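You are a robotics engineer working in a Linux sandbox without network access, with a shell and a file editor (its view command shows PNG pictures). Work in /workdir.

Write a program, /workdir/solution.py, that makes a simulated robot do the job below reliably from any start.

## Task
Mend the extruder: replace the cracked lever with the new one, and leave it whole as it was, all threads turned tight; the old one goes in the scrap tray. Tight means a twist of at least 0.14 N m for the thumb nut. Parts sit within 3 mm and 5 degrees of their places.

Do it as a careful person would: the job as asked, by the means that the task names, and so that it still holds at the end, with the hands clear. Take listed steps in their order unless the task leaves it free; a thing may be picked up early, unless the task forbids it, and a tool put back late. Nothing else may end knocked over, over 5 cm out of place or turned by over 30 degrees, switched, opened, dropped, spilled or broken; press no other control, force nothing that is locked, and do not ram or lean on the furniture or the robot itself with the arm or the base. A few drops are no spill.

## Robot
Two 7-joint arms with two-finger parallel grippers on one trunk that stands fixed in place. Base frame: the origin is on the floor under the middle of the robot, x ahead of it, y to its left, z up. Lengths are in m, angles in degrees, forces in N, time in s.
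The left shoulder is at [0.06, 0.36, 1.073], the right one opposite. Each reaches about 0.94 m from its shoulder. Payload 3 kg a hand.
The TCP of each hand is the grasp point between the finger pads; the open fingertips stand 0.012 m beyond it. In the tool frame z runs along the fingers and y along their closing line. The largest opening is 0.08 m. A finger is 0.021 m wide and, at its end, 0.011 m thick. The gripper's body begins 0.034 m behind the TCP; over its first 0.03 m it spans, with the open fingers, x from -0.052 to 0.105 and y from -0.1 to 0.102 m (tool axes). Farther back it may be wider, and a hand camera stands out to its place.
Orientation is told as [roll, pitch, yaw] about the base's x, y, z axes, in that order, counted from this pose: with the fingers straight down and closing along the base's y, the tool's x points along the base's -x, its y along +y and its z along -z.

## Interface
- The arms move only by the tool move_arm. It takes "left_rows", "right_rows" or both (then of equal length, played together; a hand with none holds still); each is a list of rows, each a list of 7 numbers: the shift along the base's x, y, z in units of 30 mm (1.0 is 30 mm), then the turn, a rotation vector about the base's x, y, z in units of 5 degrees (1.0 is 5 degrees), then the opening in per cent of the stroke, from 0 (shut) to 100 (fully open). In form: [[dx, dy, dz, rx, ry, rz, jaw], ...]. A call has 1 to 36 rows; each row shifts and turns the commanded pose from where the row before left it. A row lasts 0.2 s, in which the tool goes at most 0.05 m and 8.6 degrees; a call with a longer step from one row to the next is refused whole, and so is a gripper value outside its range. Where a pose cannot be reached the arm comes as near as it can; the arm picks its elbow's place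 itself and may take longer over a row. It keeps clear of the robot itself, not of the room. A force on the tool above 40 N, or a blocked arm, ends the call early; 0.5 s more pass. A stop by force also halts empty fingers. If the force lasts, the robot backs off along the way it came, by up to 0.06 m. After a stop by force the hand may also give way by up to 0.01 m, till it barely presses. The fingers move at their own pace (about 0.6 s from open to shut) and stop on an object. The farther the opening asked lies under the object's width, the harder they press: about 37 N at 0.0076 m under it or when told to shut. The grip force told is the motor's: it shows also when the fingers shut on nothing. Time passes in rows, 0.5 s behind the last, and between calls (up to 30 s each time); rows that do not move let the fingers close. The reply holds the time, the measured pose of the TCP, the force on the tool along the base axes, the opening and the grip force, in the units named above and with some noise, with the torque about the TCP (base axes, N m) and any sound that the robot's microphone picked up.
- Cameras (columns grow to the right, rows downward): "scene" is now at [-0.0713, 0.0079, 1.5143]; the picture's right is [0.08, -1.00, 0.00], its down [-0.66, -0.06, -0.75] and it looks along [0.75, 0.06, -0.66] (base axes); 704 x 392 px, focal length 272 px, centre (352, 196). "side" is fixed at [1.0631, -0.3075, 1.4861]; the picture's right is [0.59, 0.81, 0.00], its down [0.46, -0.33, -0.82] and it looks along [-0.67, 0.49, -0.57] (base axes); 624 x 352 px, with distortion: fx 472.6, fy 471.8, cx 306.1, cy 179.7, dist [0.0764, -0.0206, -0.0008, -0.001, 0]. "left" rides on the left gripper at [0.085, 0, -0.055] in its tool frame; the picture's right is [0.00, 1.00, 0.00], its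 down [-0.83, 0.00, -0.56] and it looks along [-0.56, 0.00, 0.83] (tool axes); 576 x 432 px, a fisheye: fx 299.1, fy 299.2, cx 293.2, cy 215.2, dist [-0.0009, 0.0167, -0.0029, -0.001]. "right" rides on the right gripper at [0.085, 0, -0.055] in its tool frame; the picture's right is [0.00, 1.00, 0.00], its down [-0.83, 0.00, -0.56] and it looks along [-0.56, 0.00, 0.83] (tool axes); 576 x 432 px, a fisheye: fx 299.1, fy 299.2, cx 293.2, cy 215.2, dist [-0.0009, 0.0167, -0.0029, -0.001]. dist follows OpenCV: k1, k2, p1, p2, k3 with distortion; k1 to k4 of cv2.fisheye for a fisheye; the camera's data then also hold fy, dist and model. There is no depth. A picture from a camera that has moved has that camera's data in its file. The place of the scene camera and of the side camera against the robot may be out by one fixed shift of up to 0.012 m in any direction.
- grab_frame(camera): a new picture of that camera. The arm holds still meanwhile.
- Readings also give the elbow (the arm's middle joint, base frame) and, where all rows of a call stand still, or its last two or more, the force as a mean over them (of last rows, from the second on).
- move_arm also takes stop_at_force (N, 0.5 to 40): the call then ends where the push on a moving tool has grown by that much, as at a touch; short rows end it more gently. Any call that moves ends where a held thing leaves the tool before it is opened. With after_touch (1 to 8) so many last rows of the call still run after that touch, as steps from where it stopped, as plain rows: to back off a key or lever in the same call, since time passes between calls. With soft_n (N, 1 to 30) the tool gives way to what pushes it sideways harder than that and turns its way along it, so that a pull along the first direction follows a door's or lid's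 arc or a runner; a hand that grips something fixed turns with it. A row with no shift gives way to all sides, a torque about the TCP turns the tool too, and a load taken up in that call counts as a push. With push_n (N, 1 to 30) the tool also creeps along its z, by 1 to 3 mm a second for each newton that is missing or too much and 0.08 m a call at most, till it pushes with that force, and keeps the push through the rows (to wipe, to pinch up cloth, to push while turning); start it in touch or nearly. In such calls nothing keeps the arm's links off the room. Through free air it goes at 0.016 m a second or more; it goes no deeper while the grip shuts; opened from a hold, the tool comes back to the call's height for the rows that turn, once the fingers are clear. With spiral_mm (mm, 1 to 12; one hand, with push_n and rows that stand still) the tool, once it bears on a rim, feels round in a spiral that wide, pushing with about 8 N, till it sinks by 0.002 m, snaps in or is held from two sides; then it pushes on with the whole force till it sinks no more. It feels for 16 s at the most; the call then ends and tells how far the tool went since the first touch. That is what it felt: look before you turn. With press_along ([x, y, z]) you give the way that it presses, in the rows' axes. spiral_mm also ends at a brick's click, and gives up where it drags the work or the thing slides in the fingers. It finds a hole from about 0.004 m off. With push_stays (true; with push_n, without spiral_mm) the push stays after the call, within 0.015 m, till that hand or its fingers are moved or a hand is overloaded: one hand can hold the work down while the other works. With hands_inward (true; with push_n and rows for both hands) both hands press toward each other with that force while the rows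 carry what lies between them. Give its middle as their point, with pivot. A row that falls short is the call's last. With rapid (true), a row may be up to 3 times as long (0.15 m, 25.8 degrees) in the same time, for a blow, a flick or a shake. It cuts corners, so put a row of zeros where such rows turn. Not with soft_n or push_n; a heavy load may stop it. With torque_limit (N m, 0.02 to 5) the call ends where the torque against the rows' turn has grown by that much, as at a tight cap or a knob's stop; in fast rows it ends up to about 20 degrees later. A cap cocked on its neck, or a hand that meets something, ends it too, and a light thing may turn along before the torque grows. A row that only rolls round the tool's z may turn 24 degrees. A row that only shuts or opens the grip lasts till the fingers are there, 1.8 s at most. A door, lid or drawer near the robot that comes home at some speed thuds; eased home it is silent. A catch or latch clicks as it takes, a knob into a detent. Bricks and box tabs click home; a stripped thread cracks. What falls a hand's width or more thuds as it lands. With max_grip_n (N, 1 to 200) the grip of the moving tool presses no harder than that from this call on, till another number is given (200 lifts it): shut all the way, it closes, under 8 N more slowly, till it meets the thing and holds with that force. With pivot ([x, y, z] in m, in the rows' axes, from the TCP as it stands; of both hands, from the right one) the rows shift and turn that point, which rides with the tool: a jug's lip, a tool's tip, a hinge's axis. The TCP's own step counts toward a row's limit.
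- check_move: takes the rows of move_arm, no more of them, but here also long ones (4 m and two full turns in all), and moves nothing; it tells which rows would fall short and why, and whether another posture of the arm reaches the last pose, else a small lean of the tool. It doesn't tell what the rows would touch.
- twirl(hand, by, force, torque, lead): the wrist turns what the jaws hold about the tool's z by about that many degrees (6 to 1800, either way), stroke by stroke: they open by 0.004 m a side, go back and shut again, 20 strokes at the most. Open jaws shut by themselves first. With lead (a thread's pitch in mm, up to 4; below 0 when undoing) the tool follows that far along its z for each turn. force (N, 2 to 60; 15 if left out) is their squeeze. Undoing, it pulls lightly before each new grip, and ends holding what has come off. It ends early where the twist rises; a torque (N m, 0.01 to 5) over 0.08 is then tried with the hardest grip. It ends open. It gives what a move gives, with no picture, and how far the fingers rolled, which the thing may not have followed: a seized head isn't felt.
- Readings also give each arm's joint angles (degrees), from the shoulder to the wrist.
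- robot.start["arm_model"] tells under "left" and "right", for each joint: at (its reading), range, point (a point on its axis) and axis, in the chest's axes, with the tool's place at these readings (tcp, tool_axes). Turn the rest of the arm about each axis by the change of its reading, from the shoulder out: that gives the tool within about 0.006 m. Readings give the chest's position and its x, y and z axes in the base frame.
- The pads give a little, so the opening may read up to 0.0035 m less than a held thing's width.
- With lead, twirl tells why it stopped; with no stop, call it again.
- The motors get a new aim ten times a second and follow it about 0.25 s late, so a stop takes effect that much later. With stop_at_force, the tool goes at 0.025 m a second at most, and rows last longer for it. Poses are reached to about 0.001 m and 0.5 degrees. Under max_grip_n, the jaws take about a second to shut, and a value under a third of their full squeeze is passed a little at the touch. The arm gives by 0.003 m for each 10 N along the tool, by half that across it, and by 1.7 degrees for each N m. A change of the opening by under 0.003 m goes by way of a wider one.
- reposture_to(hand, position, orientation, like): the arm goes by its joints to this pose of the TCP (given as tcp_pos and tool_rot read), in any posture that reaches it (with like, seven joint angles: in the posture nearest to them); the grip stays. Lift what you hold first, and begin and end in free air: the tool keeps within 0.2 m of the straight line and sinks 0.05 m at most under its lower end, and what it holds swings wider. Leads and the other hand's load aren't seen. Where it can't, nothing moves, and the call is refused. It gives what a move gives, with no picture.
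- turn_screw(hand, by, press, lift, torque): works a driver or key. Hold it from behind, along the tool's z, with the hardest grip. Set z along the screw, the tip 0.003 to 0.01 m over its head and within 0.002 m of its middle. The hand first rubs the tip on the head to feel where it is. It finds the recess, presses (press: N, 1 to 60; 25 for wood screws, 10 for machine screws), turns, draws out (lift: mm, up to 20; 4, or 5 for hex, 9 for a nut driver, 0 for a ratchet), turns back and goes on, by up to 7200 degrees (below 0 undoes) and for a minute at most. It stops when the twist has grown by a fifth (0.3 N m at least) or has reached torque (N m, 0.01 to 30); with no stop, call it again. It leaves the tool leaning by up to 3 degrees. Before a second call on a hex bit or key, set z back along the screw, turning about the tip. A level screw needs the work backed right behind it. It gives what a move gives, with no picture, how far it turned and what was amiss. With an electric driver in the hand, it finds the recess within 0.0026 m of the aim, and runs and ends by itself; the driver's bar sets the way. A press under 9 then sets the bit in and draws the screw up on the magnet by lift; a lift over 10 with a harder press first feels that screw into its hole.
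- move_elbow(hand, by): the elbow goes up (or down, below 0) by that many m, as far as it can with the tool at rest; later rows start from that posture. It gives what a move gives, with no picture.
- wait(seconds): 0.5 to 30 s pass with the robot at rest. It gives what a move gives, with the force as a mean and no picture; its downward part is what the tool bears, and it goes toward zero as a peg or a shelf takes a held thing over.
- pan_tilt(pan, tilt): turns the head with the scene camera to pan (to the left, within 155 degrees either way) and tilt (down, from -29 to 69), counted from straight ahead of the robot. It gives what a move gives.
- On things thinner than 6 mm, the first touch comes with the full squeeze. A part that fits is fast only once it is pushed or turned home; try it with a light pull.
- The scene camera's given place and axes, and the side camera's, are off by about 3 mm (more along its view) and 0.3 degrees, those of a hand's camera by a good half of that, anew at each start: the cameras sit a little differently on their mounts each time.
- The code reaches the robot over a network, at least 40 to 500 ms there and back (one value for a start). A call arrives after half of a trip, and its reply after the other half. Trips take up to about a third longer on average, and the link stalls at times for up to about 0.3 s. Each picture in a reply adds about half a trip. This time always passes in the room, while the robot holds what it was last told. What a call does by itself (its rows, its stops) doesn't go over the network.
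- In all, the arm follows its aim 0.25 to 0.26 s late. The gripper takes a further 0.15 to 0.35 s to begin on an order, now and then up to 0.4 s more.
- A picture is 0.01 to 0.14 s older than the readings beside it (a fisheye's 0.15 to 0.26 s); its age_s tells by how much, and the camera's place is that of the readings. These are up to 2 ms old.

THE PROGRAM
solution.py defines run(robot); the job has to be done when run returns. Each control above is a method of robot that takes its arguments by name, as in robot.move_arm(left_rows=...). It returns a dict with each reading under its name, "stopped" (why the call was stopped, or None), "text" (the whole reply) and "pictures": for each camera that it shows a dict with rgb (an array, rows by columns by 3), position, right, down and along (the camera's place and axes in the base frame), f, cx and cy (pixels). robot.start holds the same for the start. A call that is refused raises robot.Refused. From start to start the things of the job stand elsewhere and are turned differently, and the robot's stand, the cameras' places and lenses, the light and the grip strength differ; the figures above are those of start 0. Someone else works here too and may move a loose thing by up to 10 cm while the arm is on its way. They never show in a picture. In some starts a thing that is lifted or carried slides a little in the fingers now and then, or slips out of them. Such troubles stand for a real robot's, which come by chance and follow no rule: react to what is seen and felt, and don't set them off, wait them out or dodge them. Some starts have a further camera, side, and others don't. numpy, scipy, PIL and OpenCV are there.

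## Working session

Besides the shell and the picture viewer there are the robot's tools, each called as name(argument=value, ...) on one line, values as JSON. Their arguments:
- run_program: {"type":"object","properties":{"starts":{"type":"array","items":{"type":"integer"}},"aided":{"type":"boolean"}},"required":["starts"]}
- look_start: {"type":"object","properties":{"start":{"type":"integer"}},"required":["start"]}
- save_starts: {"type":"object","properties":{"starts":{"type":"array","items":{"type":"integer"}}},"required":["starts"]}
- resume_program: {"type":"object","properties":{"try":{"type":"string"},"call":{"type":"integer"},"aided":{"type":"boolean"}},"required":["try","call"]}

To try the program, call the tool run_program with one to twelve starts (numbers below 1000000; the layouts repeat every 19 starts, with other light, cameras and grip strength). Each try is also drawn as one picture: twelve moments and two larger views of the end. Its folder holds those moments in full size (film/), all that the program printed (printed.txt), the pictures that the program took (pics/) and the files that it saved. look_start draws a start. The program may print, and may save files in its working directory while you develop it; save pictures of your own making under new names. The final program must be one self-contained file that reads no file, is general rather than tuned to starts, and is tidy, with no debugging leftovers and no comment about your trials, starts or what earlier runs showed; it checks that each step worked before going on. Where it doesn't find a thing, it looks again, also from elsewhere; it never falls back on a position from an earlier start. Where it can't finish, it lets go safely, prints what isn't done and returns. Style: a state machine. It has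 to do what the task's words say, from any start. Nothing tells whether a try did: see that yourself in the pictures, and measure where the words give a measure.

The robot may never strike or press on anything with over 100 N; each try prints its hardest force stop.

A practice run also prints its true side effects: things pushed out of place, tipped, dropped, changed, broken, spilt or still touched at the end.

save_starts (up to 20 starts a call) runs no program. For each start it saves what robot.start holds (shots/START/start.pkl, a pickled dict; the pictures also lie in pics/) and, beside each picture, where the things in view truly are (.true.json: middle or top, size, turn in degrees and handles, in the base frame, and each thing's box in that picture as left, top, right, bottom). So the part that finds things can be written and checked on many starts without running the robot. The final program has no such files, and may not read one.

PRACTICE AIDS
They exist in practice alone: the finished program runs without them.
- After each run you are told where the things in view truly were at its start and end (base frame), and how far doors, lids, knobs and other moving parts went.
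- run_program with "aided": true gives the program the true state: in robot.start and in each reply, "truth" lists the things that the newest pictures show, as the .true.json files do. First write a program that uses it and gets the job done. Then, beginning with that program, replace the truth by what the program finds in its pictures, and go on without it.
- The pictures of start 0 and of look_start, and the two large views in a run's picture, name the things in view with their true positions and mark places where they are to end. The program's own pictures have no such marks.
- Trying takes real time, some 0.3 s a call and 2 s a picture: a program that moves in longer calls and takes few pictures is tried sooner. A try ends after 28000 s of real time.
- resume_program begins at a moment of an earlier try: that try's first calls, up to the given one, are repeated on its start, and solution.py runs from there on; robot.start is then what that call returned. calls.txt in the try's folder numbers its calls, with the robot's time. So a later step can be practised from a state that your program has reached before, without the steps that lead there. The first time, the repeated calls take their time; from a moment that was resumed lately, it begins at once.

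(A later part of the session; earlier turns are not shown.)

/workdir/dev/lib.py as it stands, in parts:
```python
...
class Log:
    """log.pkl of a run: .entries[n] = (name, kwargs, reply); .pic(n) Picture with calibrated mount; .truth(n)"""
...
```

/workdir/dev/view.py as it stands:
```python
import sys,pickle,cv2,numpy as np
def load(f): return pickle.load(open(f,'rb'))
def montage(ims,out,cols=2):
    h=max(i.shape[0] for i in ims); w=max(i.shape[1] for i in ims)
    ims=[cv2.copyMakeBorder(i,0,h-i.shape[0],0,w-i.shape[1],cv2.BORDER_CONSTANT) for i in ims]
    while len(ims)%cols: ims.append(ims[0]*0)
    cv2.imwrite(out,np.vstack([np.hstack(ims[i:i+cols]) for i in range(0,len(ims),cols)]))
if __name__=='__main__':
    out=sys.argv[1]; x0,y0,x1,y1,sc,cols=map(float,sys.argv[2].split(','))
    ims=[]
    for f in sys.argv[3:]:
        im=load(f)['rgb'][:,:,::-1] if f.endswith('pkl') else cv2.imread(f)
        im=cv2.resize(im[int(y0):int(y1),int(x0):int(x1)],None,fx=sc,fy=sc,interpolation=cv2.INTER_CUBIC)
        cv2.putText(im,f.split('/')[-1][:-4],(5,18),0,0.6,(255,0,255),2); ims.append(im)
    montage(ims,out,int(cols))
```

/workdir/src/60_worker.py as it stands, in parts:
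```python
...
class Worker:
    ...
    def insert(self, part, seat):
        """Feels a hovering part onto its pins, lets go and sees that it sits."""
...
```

```bash
cd /workdir && sed -n 95,150p runs/013_start2/printed.txt | cut -c1-260; python3 - <<'E'
import sys; sys.path.insert(0,'dev')
from lib import *
L=Log('013_start2')
print(L.entries[124][2]['text'])
E
```

```text
      TRUE thumb nut ((0.507, -0.14, 0.906), 138.0, 0)
#81 168.0 R shift<set_fingers<let_go n1 d[0. 0. 0.] r0 | [ 506.4 -139.7  913.6] [-0.2, 0.1, 29.8] F[0.06, 0.12, 0.08] T0.01 g26.1/0 j3 23 j7 -0
#82 169.9 R shift<let_go<put n4 d[ 0.  0. 28.] r0 | [ 506.3 -139.8  941.2] [-0.2, 0.1, 29.8] F[-0.6, -0.4, 0.1] T-0.03 g26.1/0 j3 24 j7 -2
#84  R look<put<carry_out
   fit recognise<sight<put grey q 0.90 at [ 506.84 -139.12  905.81] yaw 30.0 lean 0.0 moved [-0.4   0.17 -0.05 -0.02  0.04 -0.05]
#85 174.5 R go<rise<travel n3 d[ 0.    0.   83.46] r0 | [ 506.2 -139.  1024.9] [-0.2, -0.3, 29.8] F[-0.1, -0.7, -0.1] T0.0 g27.8/0 j3 23 j7 -5
#86 177.0 R go<travel<reach_for_nut n8 d[92.38 36.65 -0.04] r-57 | [ 598.1 -102.3 1025. ] [-0.2, 0.1, -27.2] F[-0.2, 0.2, -0.2] T-0.01 g27.8/0 j3 21 j7 56
#87 178.4 R go<travel<reach_for_nut n2 d[  0.48  -0.05 -20.14] r-0 | [ 598.  -102.6 1005.1] [-0.1, 0.1, -27.0] F[-0.3, 0.5, -0.3] T-0.01 g27.8/0 j3 21 j7 56
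#88 180.2 R go<reach_for_nut<unscrew n4 d[  0.58   0.25 -18.24] r-0 | [ 599.  -102.6  986.5] [0.3, 0.3, -27.5] F[-1.1, 0.9, 0.6] T0.0 g27.8/0 j3 21 j7 57
#89 181.7 R roll<regrip<unscrew n2 d[0. 0. 0.] r-36 | [ 599.2 -103.1  986.4] [0.3, 0.3, -63.8] F[-0.5, -0.2, -0.5] T0.02 g27.8/0 j3 16 j7 92
#90 182.9 R shift<regrip<unscrew n1 d[-0.62  0.75  0.46] r0 | [ 598.2 -101.8  986.3] [0.3, 0.3, -63.4] F[0.1, -0.8, -0.3] T-0.01 g27.8/0 j3 17 j7 92
#91 184.6 R shift<set_fingers<regrip n1 d[0. 0. 0.] r0 | [ 597.8 -102.2  986.3] [0.2, 0.3, -63.4] F[-1.57, -0.71, 0.2] T-0.01 g19.4/45 j3 17 j7 92
#92 185.8 R shift<unscrew<undo_nuts n1 d[0.  0.  1.5] r0 | [ 597.8 -102.2  986.3] [0.2, 0.3, -63.4] F[-1.0, -2.6, -4.0] T0.01 g19.4/45 j3 17 j7 92
#93 189.8 R roll<stroke<unscrew n15 d[0. 0. 0.] r281 | [ 599.1 -102.4  987.1] [0.3, 0.1, -142.3] F[1.79, -2.44, -5.53] T0.0 g19.4/45 j3 54 j7 -177
#94 190.9 R shift<unscrew<undo_nuts n1 d[ 0.   0.  -0.9] r0 | [ 599.1 -102.4  987.1] [0.3, 0.1, -142.3] F[1.8, -3.1, 0.0] T0.02 g19.4/45 j3 54 j7 -177
#95 192.8 R shift<set_fingers<regrip n1 d[0. 0. 0.] r0 | [ 598.2 -101.4  987.6] [0.3, 0.1, -142.3] F[0.31, -0.9, -0.51] T0.01 g25.7/0 j3 54 j7 -177
#96 196.0 R roll<regrip<unscrew n11 d[ 0. -0.  0.] r-252 | [ 598.4 -102.4  987.5] [0.3, -0.2, -34.8] F[0.5, 0.0, -0.7] T-0.04 g25.7/0 j3 18 j7 64
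#97 197.6 R shift<set_fingers<regrip n1 d[0. 0. 0.] r0 | [ 597.6 -102.6  987.4] [0.2, -0.1, -34.5] F[-2.28, -2.51, 0.8] T-0.01 g18.8/45 j3 18 j7 64
#98 198.9 R shift<unscrew<undo_nuts n1 d[0.  0.  1.5] r0 | [ 597.6 -102.6  987.4] [0.2, -0.1, -34.5] F[-0.4, -2.3, -3.1] T-0.01 g18.8/45 j3 18 j7 64
#99 202.8 R roll<stroke<unscrew n14 d[ 0. -0.  0.] r253 | [ 598.7 -102.7  987.9] [0.3, 0.1, -141.5] F[1.87, -3.32, -2.97] T0.01 g18.8/45 j3 54 j7 -178
#100 204.0 R shift<unscrew<undo_nuts n1 d[ 0.   0.  -0.9] r0 | [ 598.7 -102.7  987.9] [0.3, 0.1, -141.5] F[0.5, -4.1, 0.4] T0.02 g18.8/45 j3 54 j7 -178
#101 205.6 R shift<set_fingers<regrip n1 d[0. 0. 0.] r0 | [ 598.4 -101.5  988.5] [0.3, 0.1, -141.5] F[0.05, -1.78, -0.52] T-0.02 g26.1/0 j3 54 j7 -178
#102 208.9 R roll<regrip<unscrew n11 d[ 0. -0.  0.] r-252 | [ 598.4 -101.7  988.2] [0.2, 0.0, -34.2] F[-0.3, -0.7, -0.2] T0.01 g26.1/0 j3 18 j7 63
#103 210.6 R shift<set_fingers<regrip n1 d[0. 0. 0.] r0 | [ 597.5 -102.8  988. ] [0.1, 0.1, -33.7] F[-2.27, -2.15, 0.55] T0.01 g19.2/45 j3 18 j7 63
#104 211.8 R shift<unscrew<undo_nuts n1 d[0.  0.  1.5] r0 | [ 597.5 -102.8  988. ] [0.1, 0.1, -33.7] F[-3.2, -2.0, -0.6] T-0.02 g19.2/45 j3 18 j7 63
#105 215.6 R roll<stroke<unscrew n14 d[0. 0. 0.] r252 | [ 598.7 -102.8  988.8] [0.4, 0.1, -141.8] F[2.59, -2.32, -2.4] T0.0 g19.2/46 j3 53 j7 -179
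#106 216.8 R shift<unscrew<undo_nuts n1 d[ 0.   0.  -0.9] r0 | [ 598.7 -102.8  988.8] [0.4, 0.1, -141.8] F[1.9, -3.2, 1.2] T-0.02 g19.2/45 j3 53 j7 -179
#107 219.6 R shift<set_fingers<regrip n1 d[0. 0. 0.] r0 | [ 598.7 -102.8  988.8] [0.4, 0.1, -141.9] F[-0.01, -0.38, -0.22] T-0.01 g26.3/0 j3 53 j7 -179
#108 222.8 R roll<regrip<unscrew n11 d[0. 0. 0.] r-252 | [ 598.6 -101.7  988.4] [0.5, -0.2, -34.0] F[0.3, 0.2, 0.6] T0.04 g26.3/0 j3 18 j7 63
#109 224.4 R shift<set_fingers<regrip n1 d[0. 0. 0.] r0 | [ 597.8 -103.   988.1] [0.4, -0.1, -34.1] F[-1.89, -1.96, 0.15] T0.01 g19.0/45 j3 18 j7 63
#110 225.6 R shift<unscrew<undo_nuts n1 d[0.  0.  1.5] r0 | [ 597.8 -103.   988.1] [0.4, -0.1, -34.1] F[-0.7, -2.3, -3.3] T0.0 g19.0/45 j3 18 j7 63
#111 229.5 R roll<stroke<unscrew n14 d[-0.  0.  0.] r252 | [ 598.5 -103.   988.8] [0.4, 0.0, -141.3] F[1.67, -3.66, -3.4] T0.04 g19.0/45 j3 52 j7 -179
#112 230.7 R shift<unscrew<undo_nuts n1 d[ 0.   0.  -0.9] r0 | [ 598.5 -103.   988.8] [0.4, 0.0, -141.3] F[1.2, -3.5, 0.1] T0.01 g19.0/45 j3 52 j7 -179
#113 232.3 R shift<set_fingers<regrip n1 d[0. 0. 0.] r0 | [ 597.9 -101.4  989.3] [0.4, 0.0, -141.7] F[0.4, -0.92, -1.08] T0.01 g26.0/0 j3 52 j7 -179
#114 235.5 R roll<regrip<unscrew n11 d[-0. -0.  0.] r-252 | [ 598.2 -101.4  989.2] [0.4, 0.1, -34.3] F[0.9, 0.3, -0.2] T0.0 g26.0/0 j3 18 j7 63
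#115 236.7 R shift<regrip<unscrew n1 d[ 0.38 -0.95 -0.13] r0 | [ 599.1 -102.8  989.3] [0.4, 0.1, -33.8] F[0.6, -0.4, 0.2] T0.02 g26.0/0 j3 18 j7 62
#116 238.3 R shift<set_fingers<regrip n1 d[0. 0. 0.] r0 | [ 598.7 -103.3  989.2] [0.3, 0.1, -33.8] F[-1.42, -1.21, 0.54] T-0.04 g19.0/45 j3 18 j7 62
#117 239.4 R shift<unscrew<undo_nuts n1 d[0.  0.  1.5] r0 | [ 598.7 -103.3  989.2] [0.3, 0.1, -33.8] F[-1.1, -2.4, -1.4] T-0.01 g19.0/45 j3 18 j7 62
#118 243.2 R roll<stroke<unscrew n14 d[0. 0. 0.] r252 | [ 598.  -103.4  989.8] [0.3, -0.1, -141.9] F[-5.2, -3.06, -2.36] T0.0 g19.0/45 j3 51 j7 -179
#119 244.4 R shift<unscrew<undo_nuts n1 d[ 0.   0.  -0.9] r0 | [ 598.  -103.4  989.8] [0.3, -0.1, -141.9] F[-6.1, -4.0, -0.2] T-0.01 g19.0/45 j3 51 j7 -179
#120 246.6 R shift<set_fingers<regrip n1 d[0. 0. 0.] r0 | [ 598.  -103.4  989.8] [0.3, -0.1, -141.7] F[-0.45, -0.22, -0.12] T0.0 g25.8/0 j3 51 j7 -180
#121 249.7 R roll<regrip<unscrew n11 d[ 0. -0.  0.] r-252 | [ 598.8 -102.5  990.3] [0.3, -0.2, -34.6] F[0.5, -0.4, 0.9] T-0.01 g25.8/0 j3 17 j7 64
#122 251.8 R shift<set_fingers<regrip n1 d[0. 0. 0.] r0 | [ 598.  -103.2  989.9] [0.1, -0.1, -34.1] F[-1.33, -1.27, 0.06] T0.0 g18.9/45 j3 17 j7 63
#123 253.0 R shift<unscrew<undo_nuts n1 d[0.  0.  1.5] r0 | [ 598.  -103.2  989.9] [0.1, -0.1, -34.1] F[0.2, -0.1, -2.2] T0.01 g18.9/45 j3 17 j7 63
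#124 256.1 R roll<stroke<unscrew n14 d[ 0. -0.  0.] r252 | [ 598.5 -103.3  991.9] [0.7, 0.2, -177.8] F[1.2, 0.2, -0.1] T-0.03 g18.9/45 j3 44 j7 -146 STOP stopped in row 11 (right hand): the force on the tool passed its limit at 40 N (the readings are from afte
      TRUE thumb nut ((0.598, -0.103, 0.984), -69.0, 1)
#125 257.9 R shift<pull<unscrew n4 d[0. 0. 3.] r0 | [ 598.2 -103.1  994.3] [0.7, 0.2, -177.9] F[-0.26, 0.17, -0.08] T-0.02 g18.9/45 j3 44 j7 -146
#126 259.5 R shift<unscrew<undo_nuts n3 d[ 0.  0. 12.] r0 | [ 598.5 -103.5 1007.2] [0.7, 0.2, -177.9] F[-0.5, -0.4, 0.6] T0.01 g18.9/45 j3 44 j7 -147
   plan stopover thumb nut 0.3s cost 1.9 right grip [ 0.    0.   14.29] lean [ 0. -0.  0.] yaw 0 -> uv [177.13 -20.13   6.  ] -135
#127 261.2 R go<rise<travel n1 d[ 0.    0.   17.66] r0 | [ 598.9 -104.2 1023.6] [0.7, 0.2, -177.9] F[0.3, 0.1, 1.1] T-0.01 g18.9/44 j3 45 j7 -148
#128 264.6 R go<travel<hover n12 d[-107.76  -98.75    1.26] r-92 | [ 490.3 -201.9 1025.5] [0.0, 0.0, 90.4] F[-0.7, 0.0, -0.7] T0.02 g18.9/45 j3 41 j7 -80
#129 266.8 R go<travel<hover n6 d[  0.84  -1.05 -86.35] r-0 | [ 490.5 -202.9  939.7] [0.0, 0.0, 89.9] F[0.9, -1.0, 0.0] T0.03 g18.9/45 j3 43 j7 -73
#131  R look<check_hold<hover
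      TRUE thumb nut ((0.491, -0.203, 0.931), -161.0, 0)
   fit check_hold<hover<carry_out grey q 0.86 at [ 491.05 -202.11  931.  ] yaw 89.9 lean 0.1 moved [-0.9  -0.45  0.01  0.02  0.08 -0.  ]
   fit check_hold<hover<carry_out grey q 0.86 at [ 491.04 -202.84  931.4 ] yaw 89.9 lean 1.0 moved [-0.31 -0.44 -0.39  0.05  1.04 -0.  ]
time_s: 256.1
left_tcp_pos: [0.3901, 0.3996, 1.2536]
left_tool_rot: [0.0, 0.0, 0.0]
left_wrist_force: [-0.3, -0.7, -0.6]
left_torque: [-0.01, 0.01, 0.05]
left_finger_gap: 0.08
left_gripper_force: 0.1
left_joint angles: [2.9, -39.9, -6.4, 128.2, -4.1, 91.6, -2.1]
left_elbow: [-0.0802, 0.3759, 1.3682]
right_tcp_pos: [0.5985, -0.1033, 0.9919]
right_tool_rot: [0.7, 0.2, -177.8]
right_wrist_force: [1.2, 0.2, -0.1]
right_torque: [-0.02, 0.03, -0.03]
right_finger_gap: 0.0189
right_gripper_force: 44.9
right_joint angles: [-15.4, 17.6, 43.8, 113.3, -15.8, 54.9, -145.9]
right_elbow: [0.2205, -0.3448, 1.3549]
right joints allow a turn about the tool's z of: [270.0, -90.0]
chest position: [0.0, -0.0, 1.073]
chest axes: [[1.0, 0.0, 0.0], [0.0, 1.0, 0.0], [0.0, 0.0, 1.0]]
head pan, tilt: [-10.0, 39.2]
stops so far: 1, the hardest at 40 N
stopped in row 11 (right hand): the force on the tool passed its limit at 40 N (the readings are from after the stop); the commanded pose is now the measured one
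```

```bash
cd /workdir && sed -n 240,290p runs/013_start13/printed.txt | cut -c1-290; echo; sed -n 165,205p runs/013_start6/printed.txt | cut -c1-290
```

```text
#198 341.9 R shift<let_go<put n4 d[ 0.  0. 28.] r0 | [ 708.3 -139.3  944.3] [-0.1, 0.5, 107.3] F[0.0, 0.4, -0.6] T-0.01 g17.0/0 j3 28 j7 -77
#200  R look<put<scrap_old_lever
      TRUE cracked lever ((0.694, -0.108, 0.91), -73.0, 0)
      TRUE scrap tray ((0.697, -0.108, 0.911), 107.0, 0)
   fit recognise<sight<put yellow q 0.41 at [ 694.1  -106.15  910.19] yaw -71.4 lean 0.4 moved [ 0.06  1.24  0.02 -0.    0.    1.73]
#201 345.9 R go<rise<travel n3 d[ 0.    0.   81.02] r0 | [ 706.8 -141.4 1025.4] [-0.2, 0.6, 107.4] F[0.5, -0.6, -0.2] T0.0 g79.9/0 j3 30 j7 -79
#202 347.1 R go<travel<view n3 d[-12.76  34.01  74.82] r-7 | [ 694.  -106.9 1101.3] [0.1, 0.4, 99.7] F[-0.3, -0.3, -0.8] T0.01 g79.9/0 j3 30 j7 -70
#204  R look<view<view_by_any_arm
#205 354.4 R go<travel<view n15 d[-0.16 -0.29 -0.88] r-120 | [ 694.2 -106.7 1098.5] [0.3, -0.2, -20.5] F[0.0, -0.5, -0.3] T0.0 g79.9/0 j3 13 j7 45
#207  R look<view<view_by_any_arm
#208 359.1 R go<travel<view n2 d[ 34.   -20.58 -63.18] r-10 | [ 730.2 -128.1 1035.5] [-0.2, 0.1, -29.9] F[0.5, -0.1, 0.1] T0.0 g79.9/0 j3 10 j7 52
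#210  R look<view<view_by_any_arm
   fit recognise<sight<hunt yellow q 0.72 at [ 693.44 -107.55  910.2 ] yaw -73.1 lean 0.0 moved [-0.22 -0.17 -0.01  0.   -0.02 -0.07]
Fit the new lever
   plan direct new lever 0.2s cost 2.3 left grip [74.99  0.   15.31] lean [ 0. 15. -0.] yaw 0 -> uv [17.07 12.85 60.  ] 0
#211 364.4 R go<park<use n13 d[-339.83 -271.79  217.4 ] r30 | [ 388.2 -398.1 1252.9] [0.1, -0.5, 0.0] F[-0.2, -0.2, -0.4] T0.01 g79.9/0 j3 -3 j7 -4
#212 367.9 L go<travel<take n12 d[ 325.06 -230.27 -228.48] r34 | [ 715.9  167.7 1026.5] [0.2, 15.2, 34.4] F[-0.4, -0.7, -0.2] T-0.02 g21.7/0 j3 -9 j7 42
#213 369.8 L go<travel<take n6 d[ -0.44   0.73 -82.98] r0 | [715.8 169.3 943. ] [-0.1, 14.9, 34.8] F[-0.5, 0.3, 0.8] T-0.01 g21.7/0 j3 -8 j7 41
#215  L look<take<carry_out
   fit recognise<sight<take orange q 0.88 at [686.62 145.8  906.21] yaw 34.6 lean 0.0 moved [ 0.39  0.03  0.   -0.02  0.02  0.15]
#216 373.2 L go<take<carry_out n6 d[ -0.01  -0.76 -27.79] r-0 | [714.8 167.7 916.3] [-0.2, 14.9, 34.2] F[-0.1, -0.3, -0.2] T-0.02 g21.7/0 j3 -9 j7 39
#217 374.3 L shift<align<take n2 d[0.99 0.84 0.  ] r0 | [716.  168.6 916.3] [-0.2, 14.9, 34.3] F[0.0, -0.7, -0.2] T-0.01 g21.7/0 j3 -9 j7 39
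#218 375.6 L shift<set_fingers<take n1 d[0. 0. 0.] r0 | [716.  168.6 916.4] [-0.2, 14.9, 34.3] F[0.09, -0.05, 0.12] T-0.01 g9.4/40 j3 -9 j7 39
#219 377.1 L shift<take<carry_out n4 d[ 0.  0. 20.] r0 | [716.7 168.8 936.1] [-0.2, 14.9, 34.3] F[-0.3, -0.5, -1.2] T-0.01 g9.4/41 j3 -10 j7 40
   plan direct new lever 0.0s cost 0.3 left grip [75.2  0.  16.1] lean [ 0. 15. -0.] yaw 0 -> uv [17.07 12.85 60.  ] 0
#220 378.6 L go<rise<travel n3 d[ 0.    0.   89.12] r0 | [ 717.5  169.2 1026.3] [-0.1, 15.1, 34.4] F[-0.6, 0.2, -0.2] T0.0 g9.3/41 j3 -10 j7 42
#221 384.1 L go<travel<hover n25 d[ -44.17 -169.67   -1.08] r-168 | [ 674.5   15.3 1025.5] [3.3, 11.9, -118.1] F[-0.6, -1.2, -0.2] T0.02 g0.0/31 j3 10 j7 -78 STOP stopped in row 24 (left hand): the held thing left the tool; the commanded pose is now the measured one
      TRUE new lever ((0.635, 0.225, 0.569), 161.0, 80)
Setback (fit the new lever): stopped in row 24 (left hand): the held thing left the tool; the commanded pose is now the measured one
Recover
#222 385.4 L shift<set_fingers<recover n1 d[0. 0. 0.] r0 | [ 674.8   16.  1025.7] [3.3, 11.9, -118.0] F[-0.03, 0.0, 0.08] T-0.01 g6.1/0 j3 10 j7 -78 !heard: thud, thud
#223 386.9 L go<travel<view n4 d[16.   32.02 74.52] r18 | [ 691.1   47.8 1100. ] [-0.2, -0.4, -99.8] F[0.2, 0.0, -0.4] T-0.02 g79.8/0 j3 11 j7 -71
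#225  L look<view<view_by_any_arm
      TRUE new lever ((0.326, 0.107, 0.006), 71.0, 180)
#226 392.2 L go<travel<view n15 d[-0.2   0.42 -0.08] r120 | [ 691.1   47.7 1099.7] [0.1, 0.1, 20.3] F[0.3, 1.1, -1.3] T-0.01 g79.8/0 j3 -5 j7 45
#228  L look<view<view_by_any_arm
#229 395.6 L go<travel<view n5 d[-154.42   44.43    0.02] r0 | [ 534.7   91.9 1100.6] [0.0, 0.0, 20.0] F[-0.2, -0.5, 0.4] T0.02 g79.8/0 j3 -3 j7 50
#231  L look<view<view_by_any_arm
#232 398.9 L go<travel<view n5 d[  45.57 -163.41    0.32] r-10 | [ 579.9  -70.8 1102.4] [0.2, 0.0, 10.1] F[0.0, 0.7, 0.2] T-0.01 g79.8/0 j3 2 j7 50
#234  L look<view<view_by_any_arm
#235 402.9 L go<travel<view n8 d[ 76.59 282.94  -1.18] r30 | [ 657.1  210.7 1101.2] [-0.2, -0.1, 40.1] F[-0.6, -1.1, 0.3] T0.01 g79.8/0 j3 -9 j7 53
#237  L look<view<view_by_any_arm
#238 407.3 L go<park<use n10 d[-267.27  189.01  152.3 ] r-40 | [ 390.8  399.3 1253.5] [0.0, 0.1, -0.2] F[-0.6, -0.2, 0.3] T-0.03 g79.8/0 j3 -18 j7 7
#239 411.4 R go<travel<view n13 d[ 357.05  282.48 -152.68] r20 | [ 747.9 -116.6 1101.9] [0.0, 0.3, 19.6] F[0.3, 0.3, 0.3] T-0.02 g79.9/0 j3 10 j7 3
#241  R look<view<view_by_any_arm
#242 417.1 R go<park<use n13 d[-357.83 -283.39  151.2 ] r-20 | [ 391.1 -397.3 1252.2] [0.0, -0.1, 0.1] F[0.2, -0.1, 0.0] T0.01 g79.9/0 j3 -3 j7 -5
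#243 420.2 L go<travel<view n12 d[ 371.08 -219.96 -153.28] r-10 | [ 763.   179.6 1100. ] [0.1, 0.4, -9.9] F[-0.1, -0.3, 0.4] T0.0 g79.8/0 j3 -18 j7 -0
#245  L look<view<view_by_any_arm
Setback (recover): the new lever is nowhere to be seen
Fit the new lever
#246 424.0 L go<travel<view n4 d[ -72.2  -132.08    0.42] r-20 | [ 692.1   49.6 1097.6] [-0.2, -0.3, -29.8] F[0.1, -0.3, -0.7] T0.01 g79.8/0 j3 -12 j7 -7

   fit recognise<sight<take green q 0.98 at [595.63 -58.61 975.07] yaw -135.2 lean 0.2 moved [ 0.16  0.03 -0.04 -0.09  0.12  0.04]
#142 244.3 R go<take<carry_out n6 d[  0.12   0.48 -28.54] r0 | [604.3 -67.8 987.2] [0.0, 0.5, 45.1] F[0.5, 0.5, 0.3] T0.0 g23.0/0 j3 -7 j7 -18
#143 245.3 R shift<align<take n2 d[ 1.22 -0.72  0.  ] r0 | [605.7 -68.8 987. ] [0.0, 0.5, 45.1] F[0.7, 0.6, 0.1] T-0.01 g23.0/0 j3 -7 j7 -19
#144 246.6 R shift<set_fingers<take n1 d[0. 0. 0.] r0 | [605.7 -68.5 987.1] [-0.1, 0.6, 45.1] F[-0.1, 0.12, 0.76] T-0.01 g10.9/40 j3 -7 j7 -18
#145 248.6 R shift<take<carry_out n7 d[ 0.  0. 20.] r0 | [ 606.2  -69.1 1007.7] [0.0, 0.5, 45.1] F[0.3, -0.5, -0.2] T0.02 g10.9/39 j3 -7 j7 -18
   plan stopover cover 0.1s cost 6.2 right grip [ 0.08 14.   20.33] lean [ 0. -0.  0.] yaw 180 -> uv [-141.37   47.12    8.4 ] -75
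#146 249.6 R go<rise<travel n1 d[ 0.    0.   17.69] r0 | [ 605.8  -68.1 1024.2] [0.0, 0.6, 45.1] F[-0.3, 0.3, -0.6] T-0.04 g10.9/39 j3 -7 j7 -18
#147 252.3 R go<travel<hover n10 d[116.13  63.54   0.84] r-75 | [ 721.6   -4.6 1025.8] [-0.1, -0.2, -29.9] F[-0.6, -0.8, -0.4] T0.0 g10.9/39 j3 -17 j7 53
#148 254.1 R go<travel<hover n6 d[  0.33   0.04 -80.76] r-0 | [722.3  -5.1 944.9] [-0.2, -0.1, -30.3] F[0.2, 0.3, -0.9] T-0.02 g10.9/39 j3 -16 j7 53
#150  R look<check_hold<hover
      TRUE extruder cover ((0.73, 0.007, 0.933), 150.0, 1)
   fit check_hold<hover<carry_out green q 0.82 at [729.93   6.41 933.09] yaw 149.6 lean 0.4 moved [-0.65 -0.27 -0.06 -0.04 -0.28  0.13]
   fit check_hold<hover<carry_out green q 0.83 at [729.92   6.39 933.1 ] yaw 149.5 lean 0.5 moved [-0.6  -0.31 -0.05 -0.11 -0.43  0.18]
#151 257.7 R put<carry_out<set_aside n6 d[ -0.8    0.99 -20.02] r0 | [721.5  -3.3 928.8] [0.2, 0.1, -29.8] F[-0.5, -0.1, 1.2] T-0.03 g0.0/30 j3 -15 j7 52 STOP stopped in row 6 (right hand): the force on the tool changed by as much as was asked; the commanded pose now l
      TRUE extruder cover ((0.73, 0.007, 0.908), 150.0, 0)
Setback (lift off the cover): the cover has slipped out
Recover
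#152 258.9 R shift<set_fingers<recover n1 d[0. 0. 0.] r0 | [722.8  -3.5 928.9] [0.2, 0.1, -29.8] F[-0.08, 0.3, 0.31] T-0.01 g6.1/0 j3 -15 j7 52
#153 260.1 R go<rise<recover n3 d[ 0.    0.   95.81] r0 | [ 723.2   -2.3 1025. ] [0.2, 0.0, -29.8] F[0.1, -0.4, -0.8] T0.03 g6.1/0 j3 -16 j7 53
#154 261.4 R go<travel<view n3 d[-50.55  31.09  74.71] r10 | [ 671.7   27.9 1099. ] [0.0, 0.1, -19.9] F[0.6, -0.7, 0.1] T0.04 g80.3/0 j3 -14 j7 49
#156  R look<view<view_by_any_arm
      TRUE extruder cover ((0.729, 0.006, 0.908), 150.0, 0)
#157 267.9 R go<travel<view n20 d[ 26.47   2.79 -66.6 ] r160 | [ 697.5   29.3 1033.1] [0.0, 0.0, 139.9] F[0.4, 0.2, -0.8] T0.01 g80.3/0 j3 9 j7 -106
#159  R look<view<view_by_any_arm
   fit recognise<sight<hunt green q 0.97 at [729.08   5.12 908.03] yaw 149.5 lean 0.0 moved [ 0.37  0.04 -0.08 -0.01 -0.   -0.1 ]
Lift off the cover
Put the cracked lever in the scrap tray
   plan direct cracked lever 0.1s cost 0.6 right grip [72.5  0.  13. ] lean [ 0. -0.  0.] yaw 180 -> uv [69.01 78.82  9.8 ] -3
#160 272.6 R go<travel<take n12 d[-127.91 -134.87   -8.59] r-95 | [ 569.1 -104.5 1025.5] [-0.2, -0.2, 44.9] F[0.8, 0.1, -0.3] T0.02 g22.1/0 j3 -2 j7 -18
#161 273.8 R go<travel<take n3 d[  0.39  -1.07 -30.79] r-0 | [ 569.6 -105.6  993.6] [0.2, 0.3, 44.7] F[-0.9, -0.2, -0.1] T-0.02 g22.1/0 j3 -2 j7 -18
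#163  R look<take<carry_out
   fit recognise<sight<take yellow q 0.82 at [591.82 -80.61 959.73] yaw -135.3 lean 0.0 moved [-0.58 -0.82  0.02  0.01 -0.02 -0.14]
#164 277.2 R go<take<carry_out n6 d[ -1.06  -0.64 -27.18] r-0 | [ 568.7 -106.3  966.8] [-0.2, 0.1, 44.7] F[-0.9, -0.1, 0.2] T-0.02 g22.1/0 j3 -2 j7 -18
#165 278.4 R shift<set_fingers<take n1 d[0. 0. 0.] r0 | [ 568.6 -106.4  966.9] [-0.2, 0.0, 44.7] F[0.13, 0.03, 0.05] T0.03 g9.7/39 j3 -2 j7 -18
#166 280.4 R shift<take<carry_out n7 d[ 0.  0. 20.] r0 | [ 568.5 -106.7  987.4] [-0.2, 0.1, 44.7] F[0.6, -0.4, -0.1] T0.01 g9.7/39 j3 -2 j7 -18
   plan direct cracked lever 0.0s cost 0.0 right grip [72.57  0.   13.08] lean [ 0. -0.  0.] yaw 180 -> uv [69.01 78.82  9.8 ] -3
#167 281.5 R go<rise<travel n1 d[ 0.    0.   37.31] r0 | [ 568.5 -106.9 1024.8] [-0.2, 0.0, 44.7] F[-0.5, 0.1, -0.4] T0.02 g9.7/39 j3 -1 j7 -18
#168 282.7 R go<travel<hover n3 d[  9.07 -80.73  -0.09] r-3 | [ 577.4 -186.7 1024.4] [0.4, 0.0, 41.6] F[-0.3, -0.5, -0.3] T0.01 g9.7/40 j3 -5 j7 -24
#169 284.4 R go<travel<hover n5 d[  0.17  -0.93 -72.85] r-0 | [ 578.2 -188.2  950.9] [0.0, -0.1, 41.2] F[0.7, -0.2, 0.6] T0.01 g9.7/39 j3 -4 j7 -24
#171  R look<check_hold<hover
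      TRUE cracked lever ((0.603, -0.164, 0.944), -138.0, 0)
```

```bash
cd /workdir && ls runs | tr '\n' ' '; grep -l twirl dev/*.py runs/*/solution.py | head -30; grep -h -i "twirl" runs/*/calls.txt | head -20
```

```text
002_start2 003_start2 004_start2 005_start2 006_start0 007_start0 008_start0 009_start0 010_start0 011_start0 012_start15 012_start3 012_start7 013_start0 013_start1 013_start10 013_start11 013_start12 013_start13 013_start17 013_start2 013_start4 013_start6 013_start8 013_start9 dev/e2.py
dev/e3.py
dev/e4.py
dev/e5.py
runs/004_start2/solution.py
runs/005_start2/solution.py
runs/006_start0/solution.py
runs/007_start0/solution.py
5 76.2 s twirl
7 140.6 s twirl
9 208.6 s twirl
11 228.0 s twirl
26 249.0 s twirl
5 78.9 s twirl
7 160.3 s twirl
9 185.1 s twirl
11 188.0 s twirl
22 272.1 s twirl
23 330.7 s twirl
3 73.6 s twirl
4 132.8 s twirl
15 230.3 s twirl
16 283.1 s twirl
62 176.5 s twirl
```

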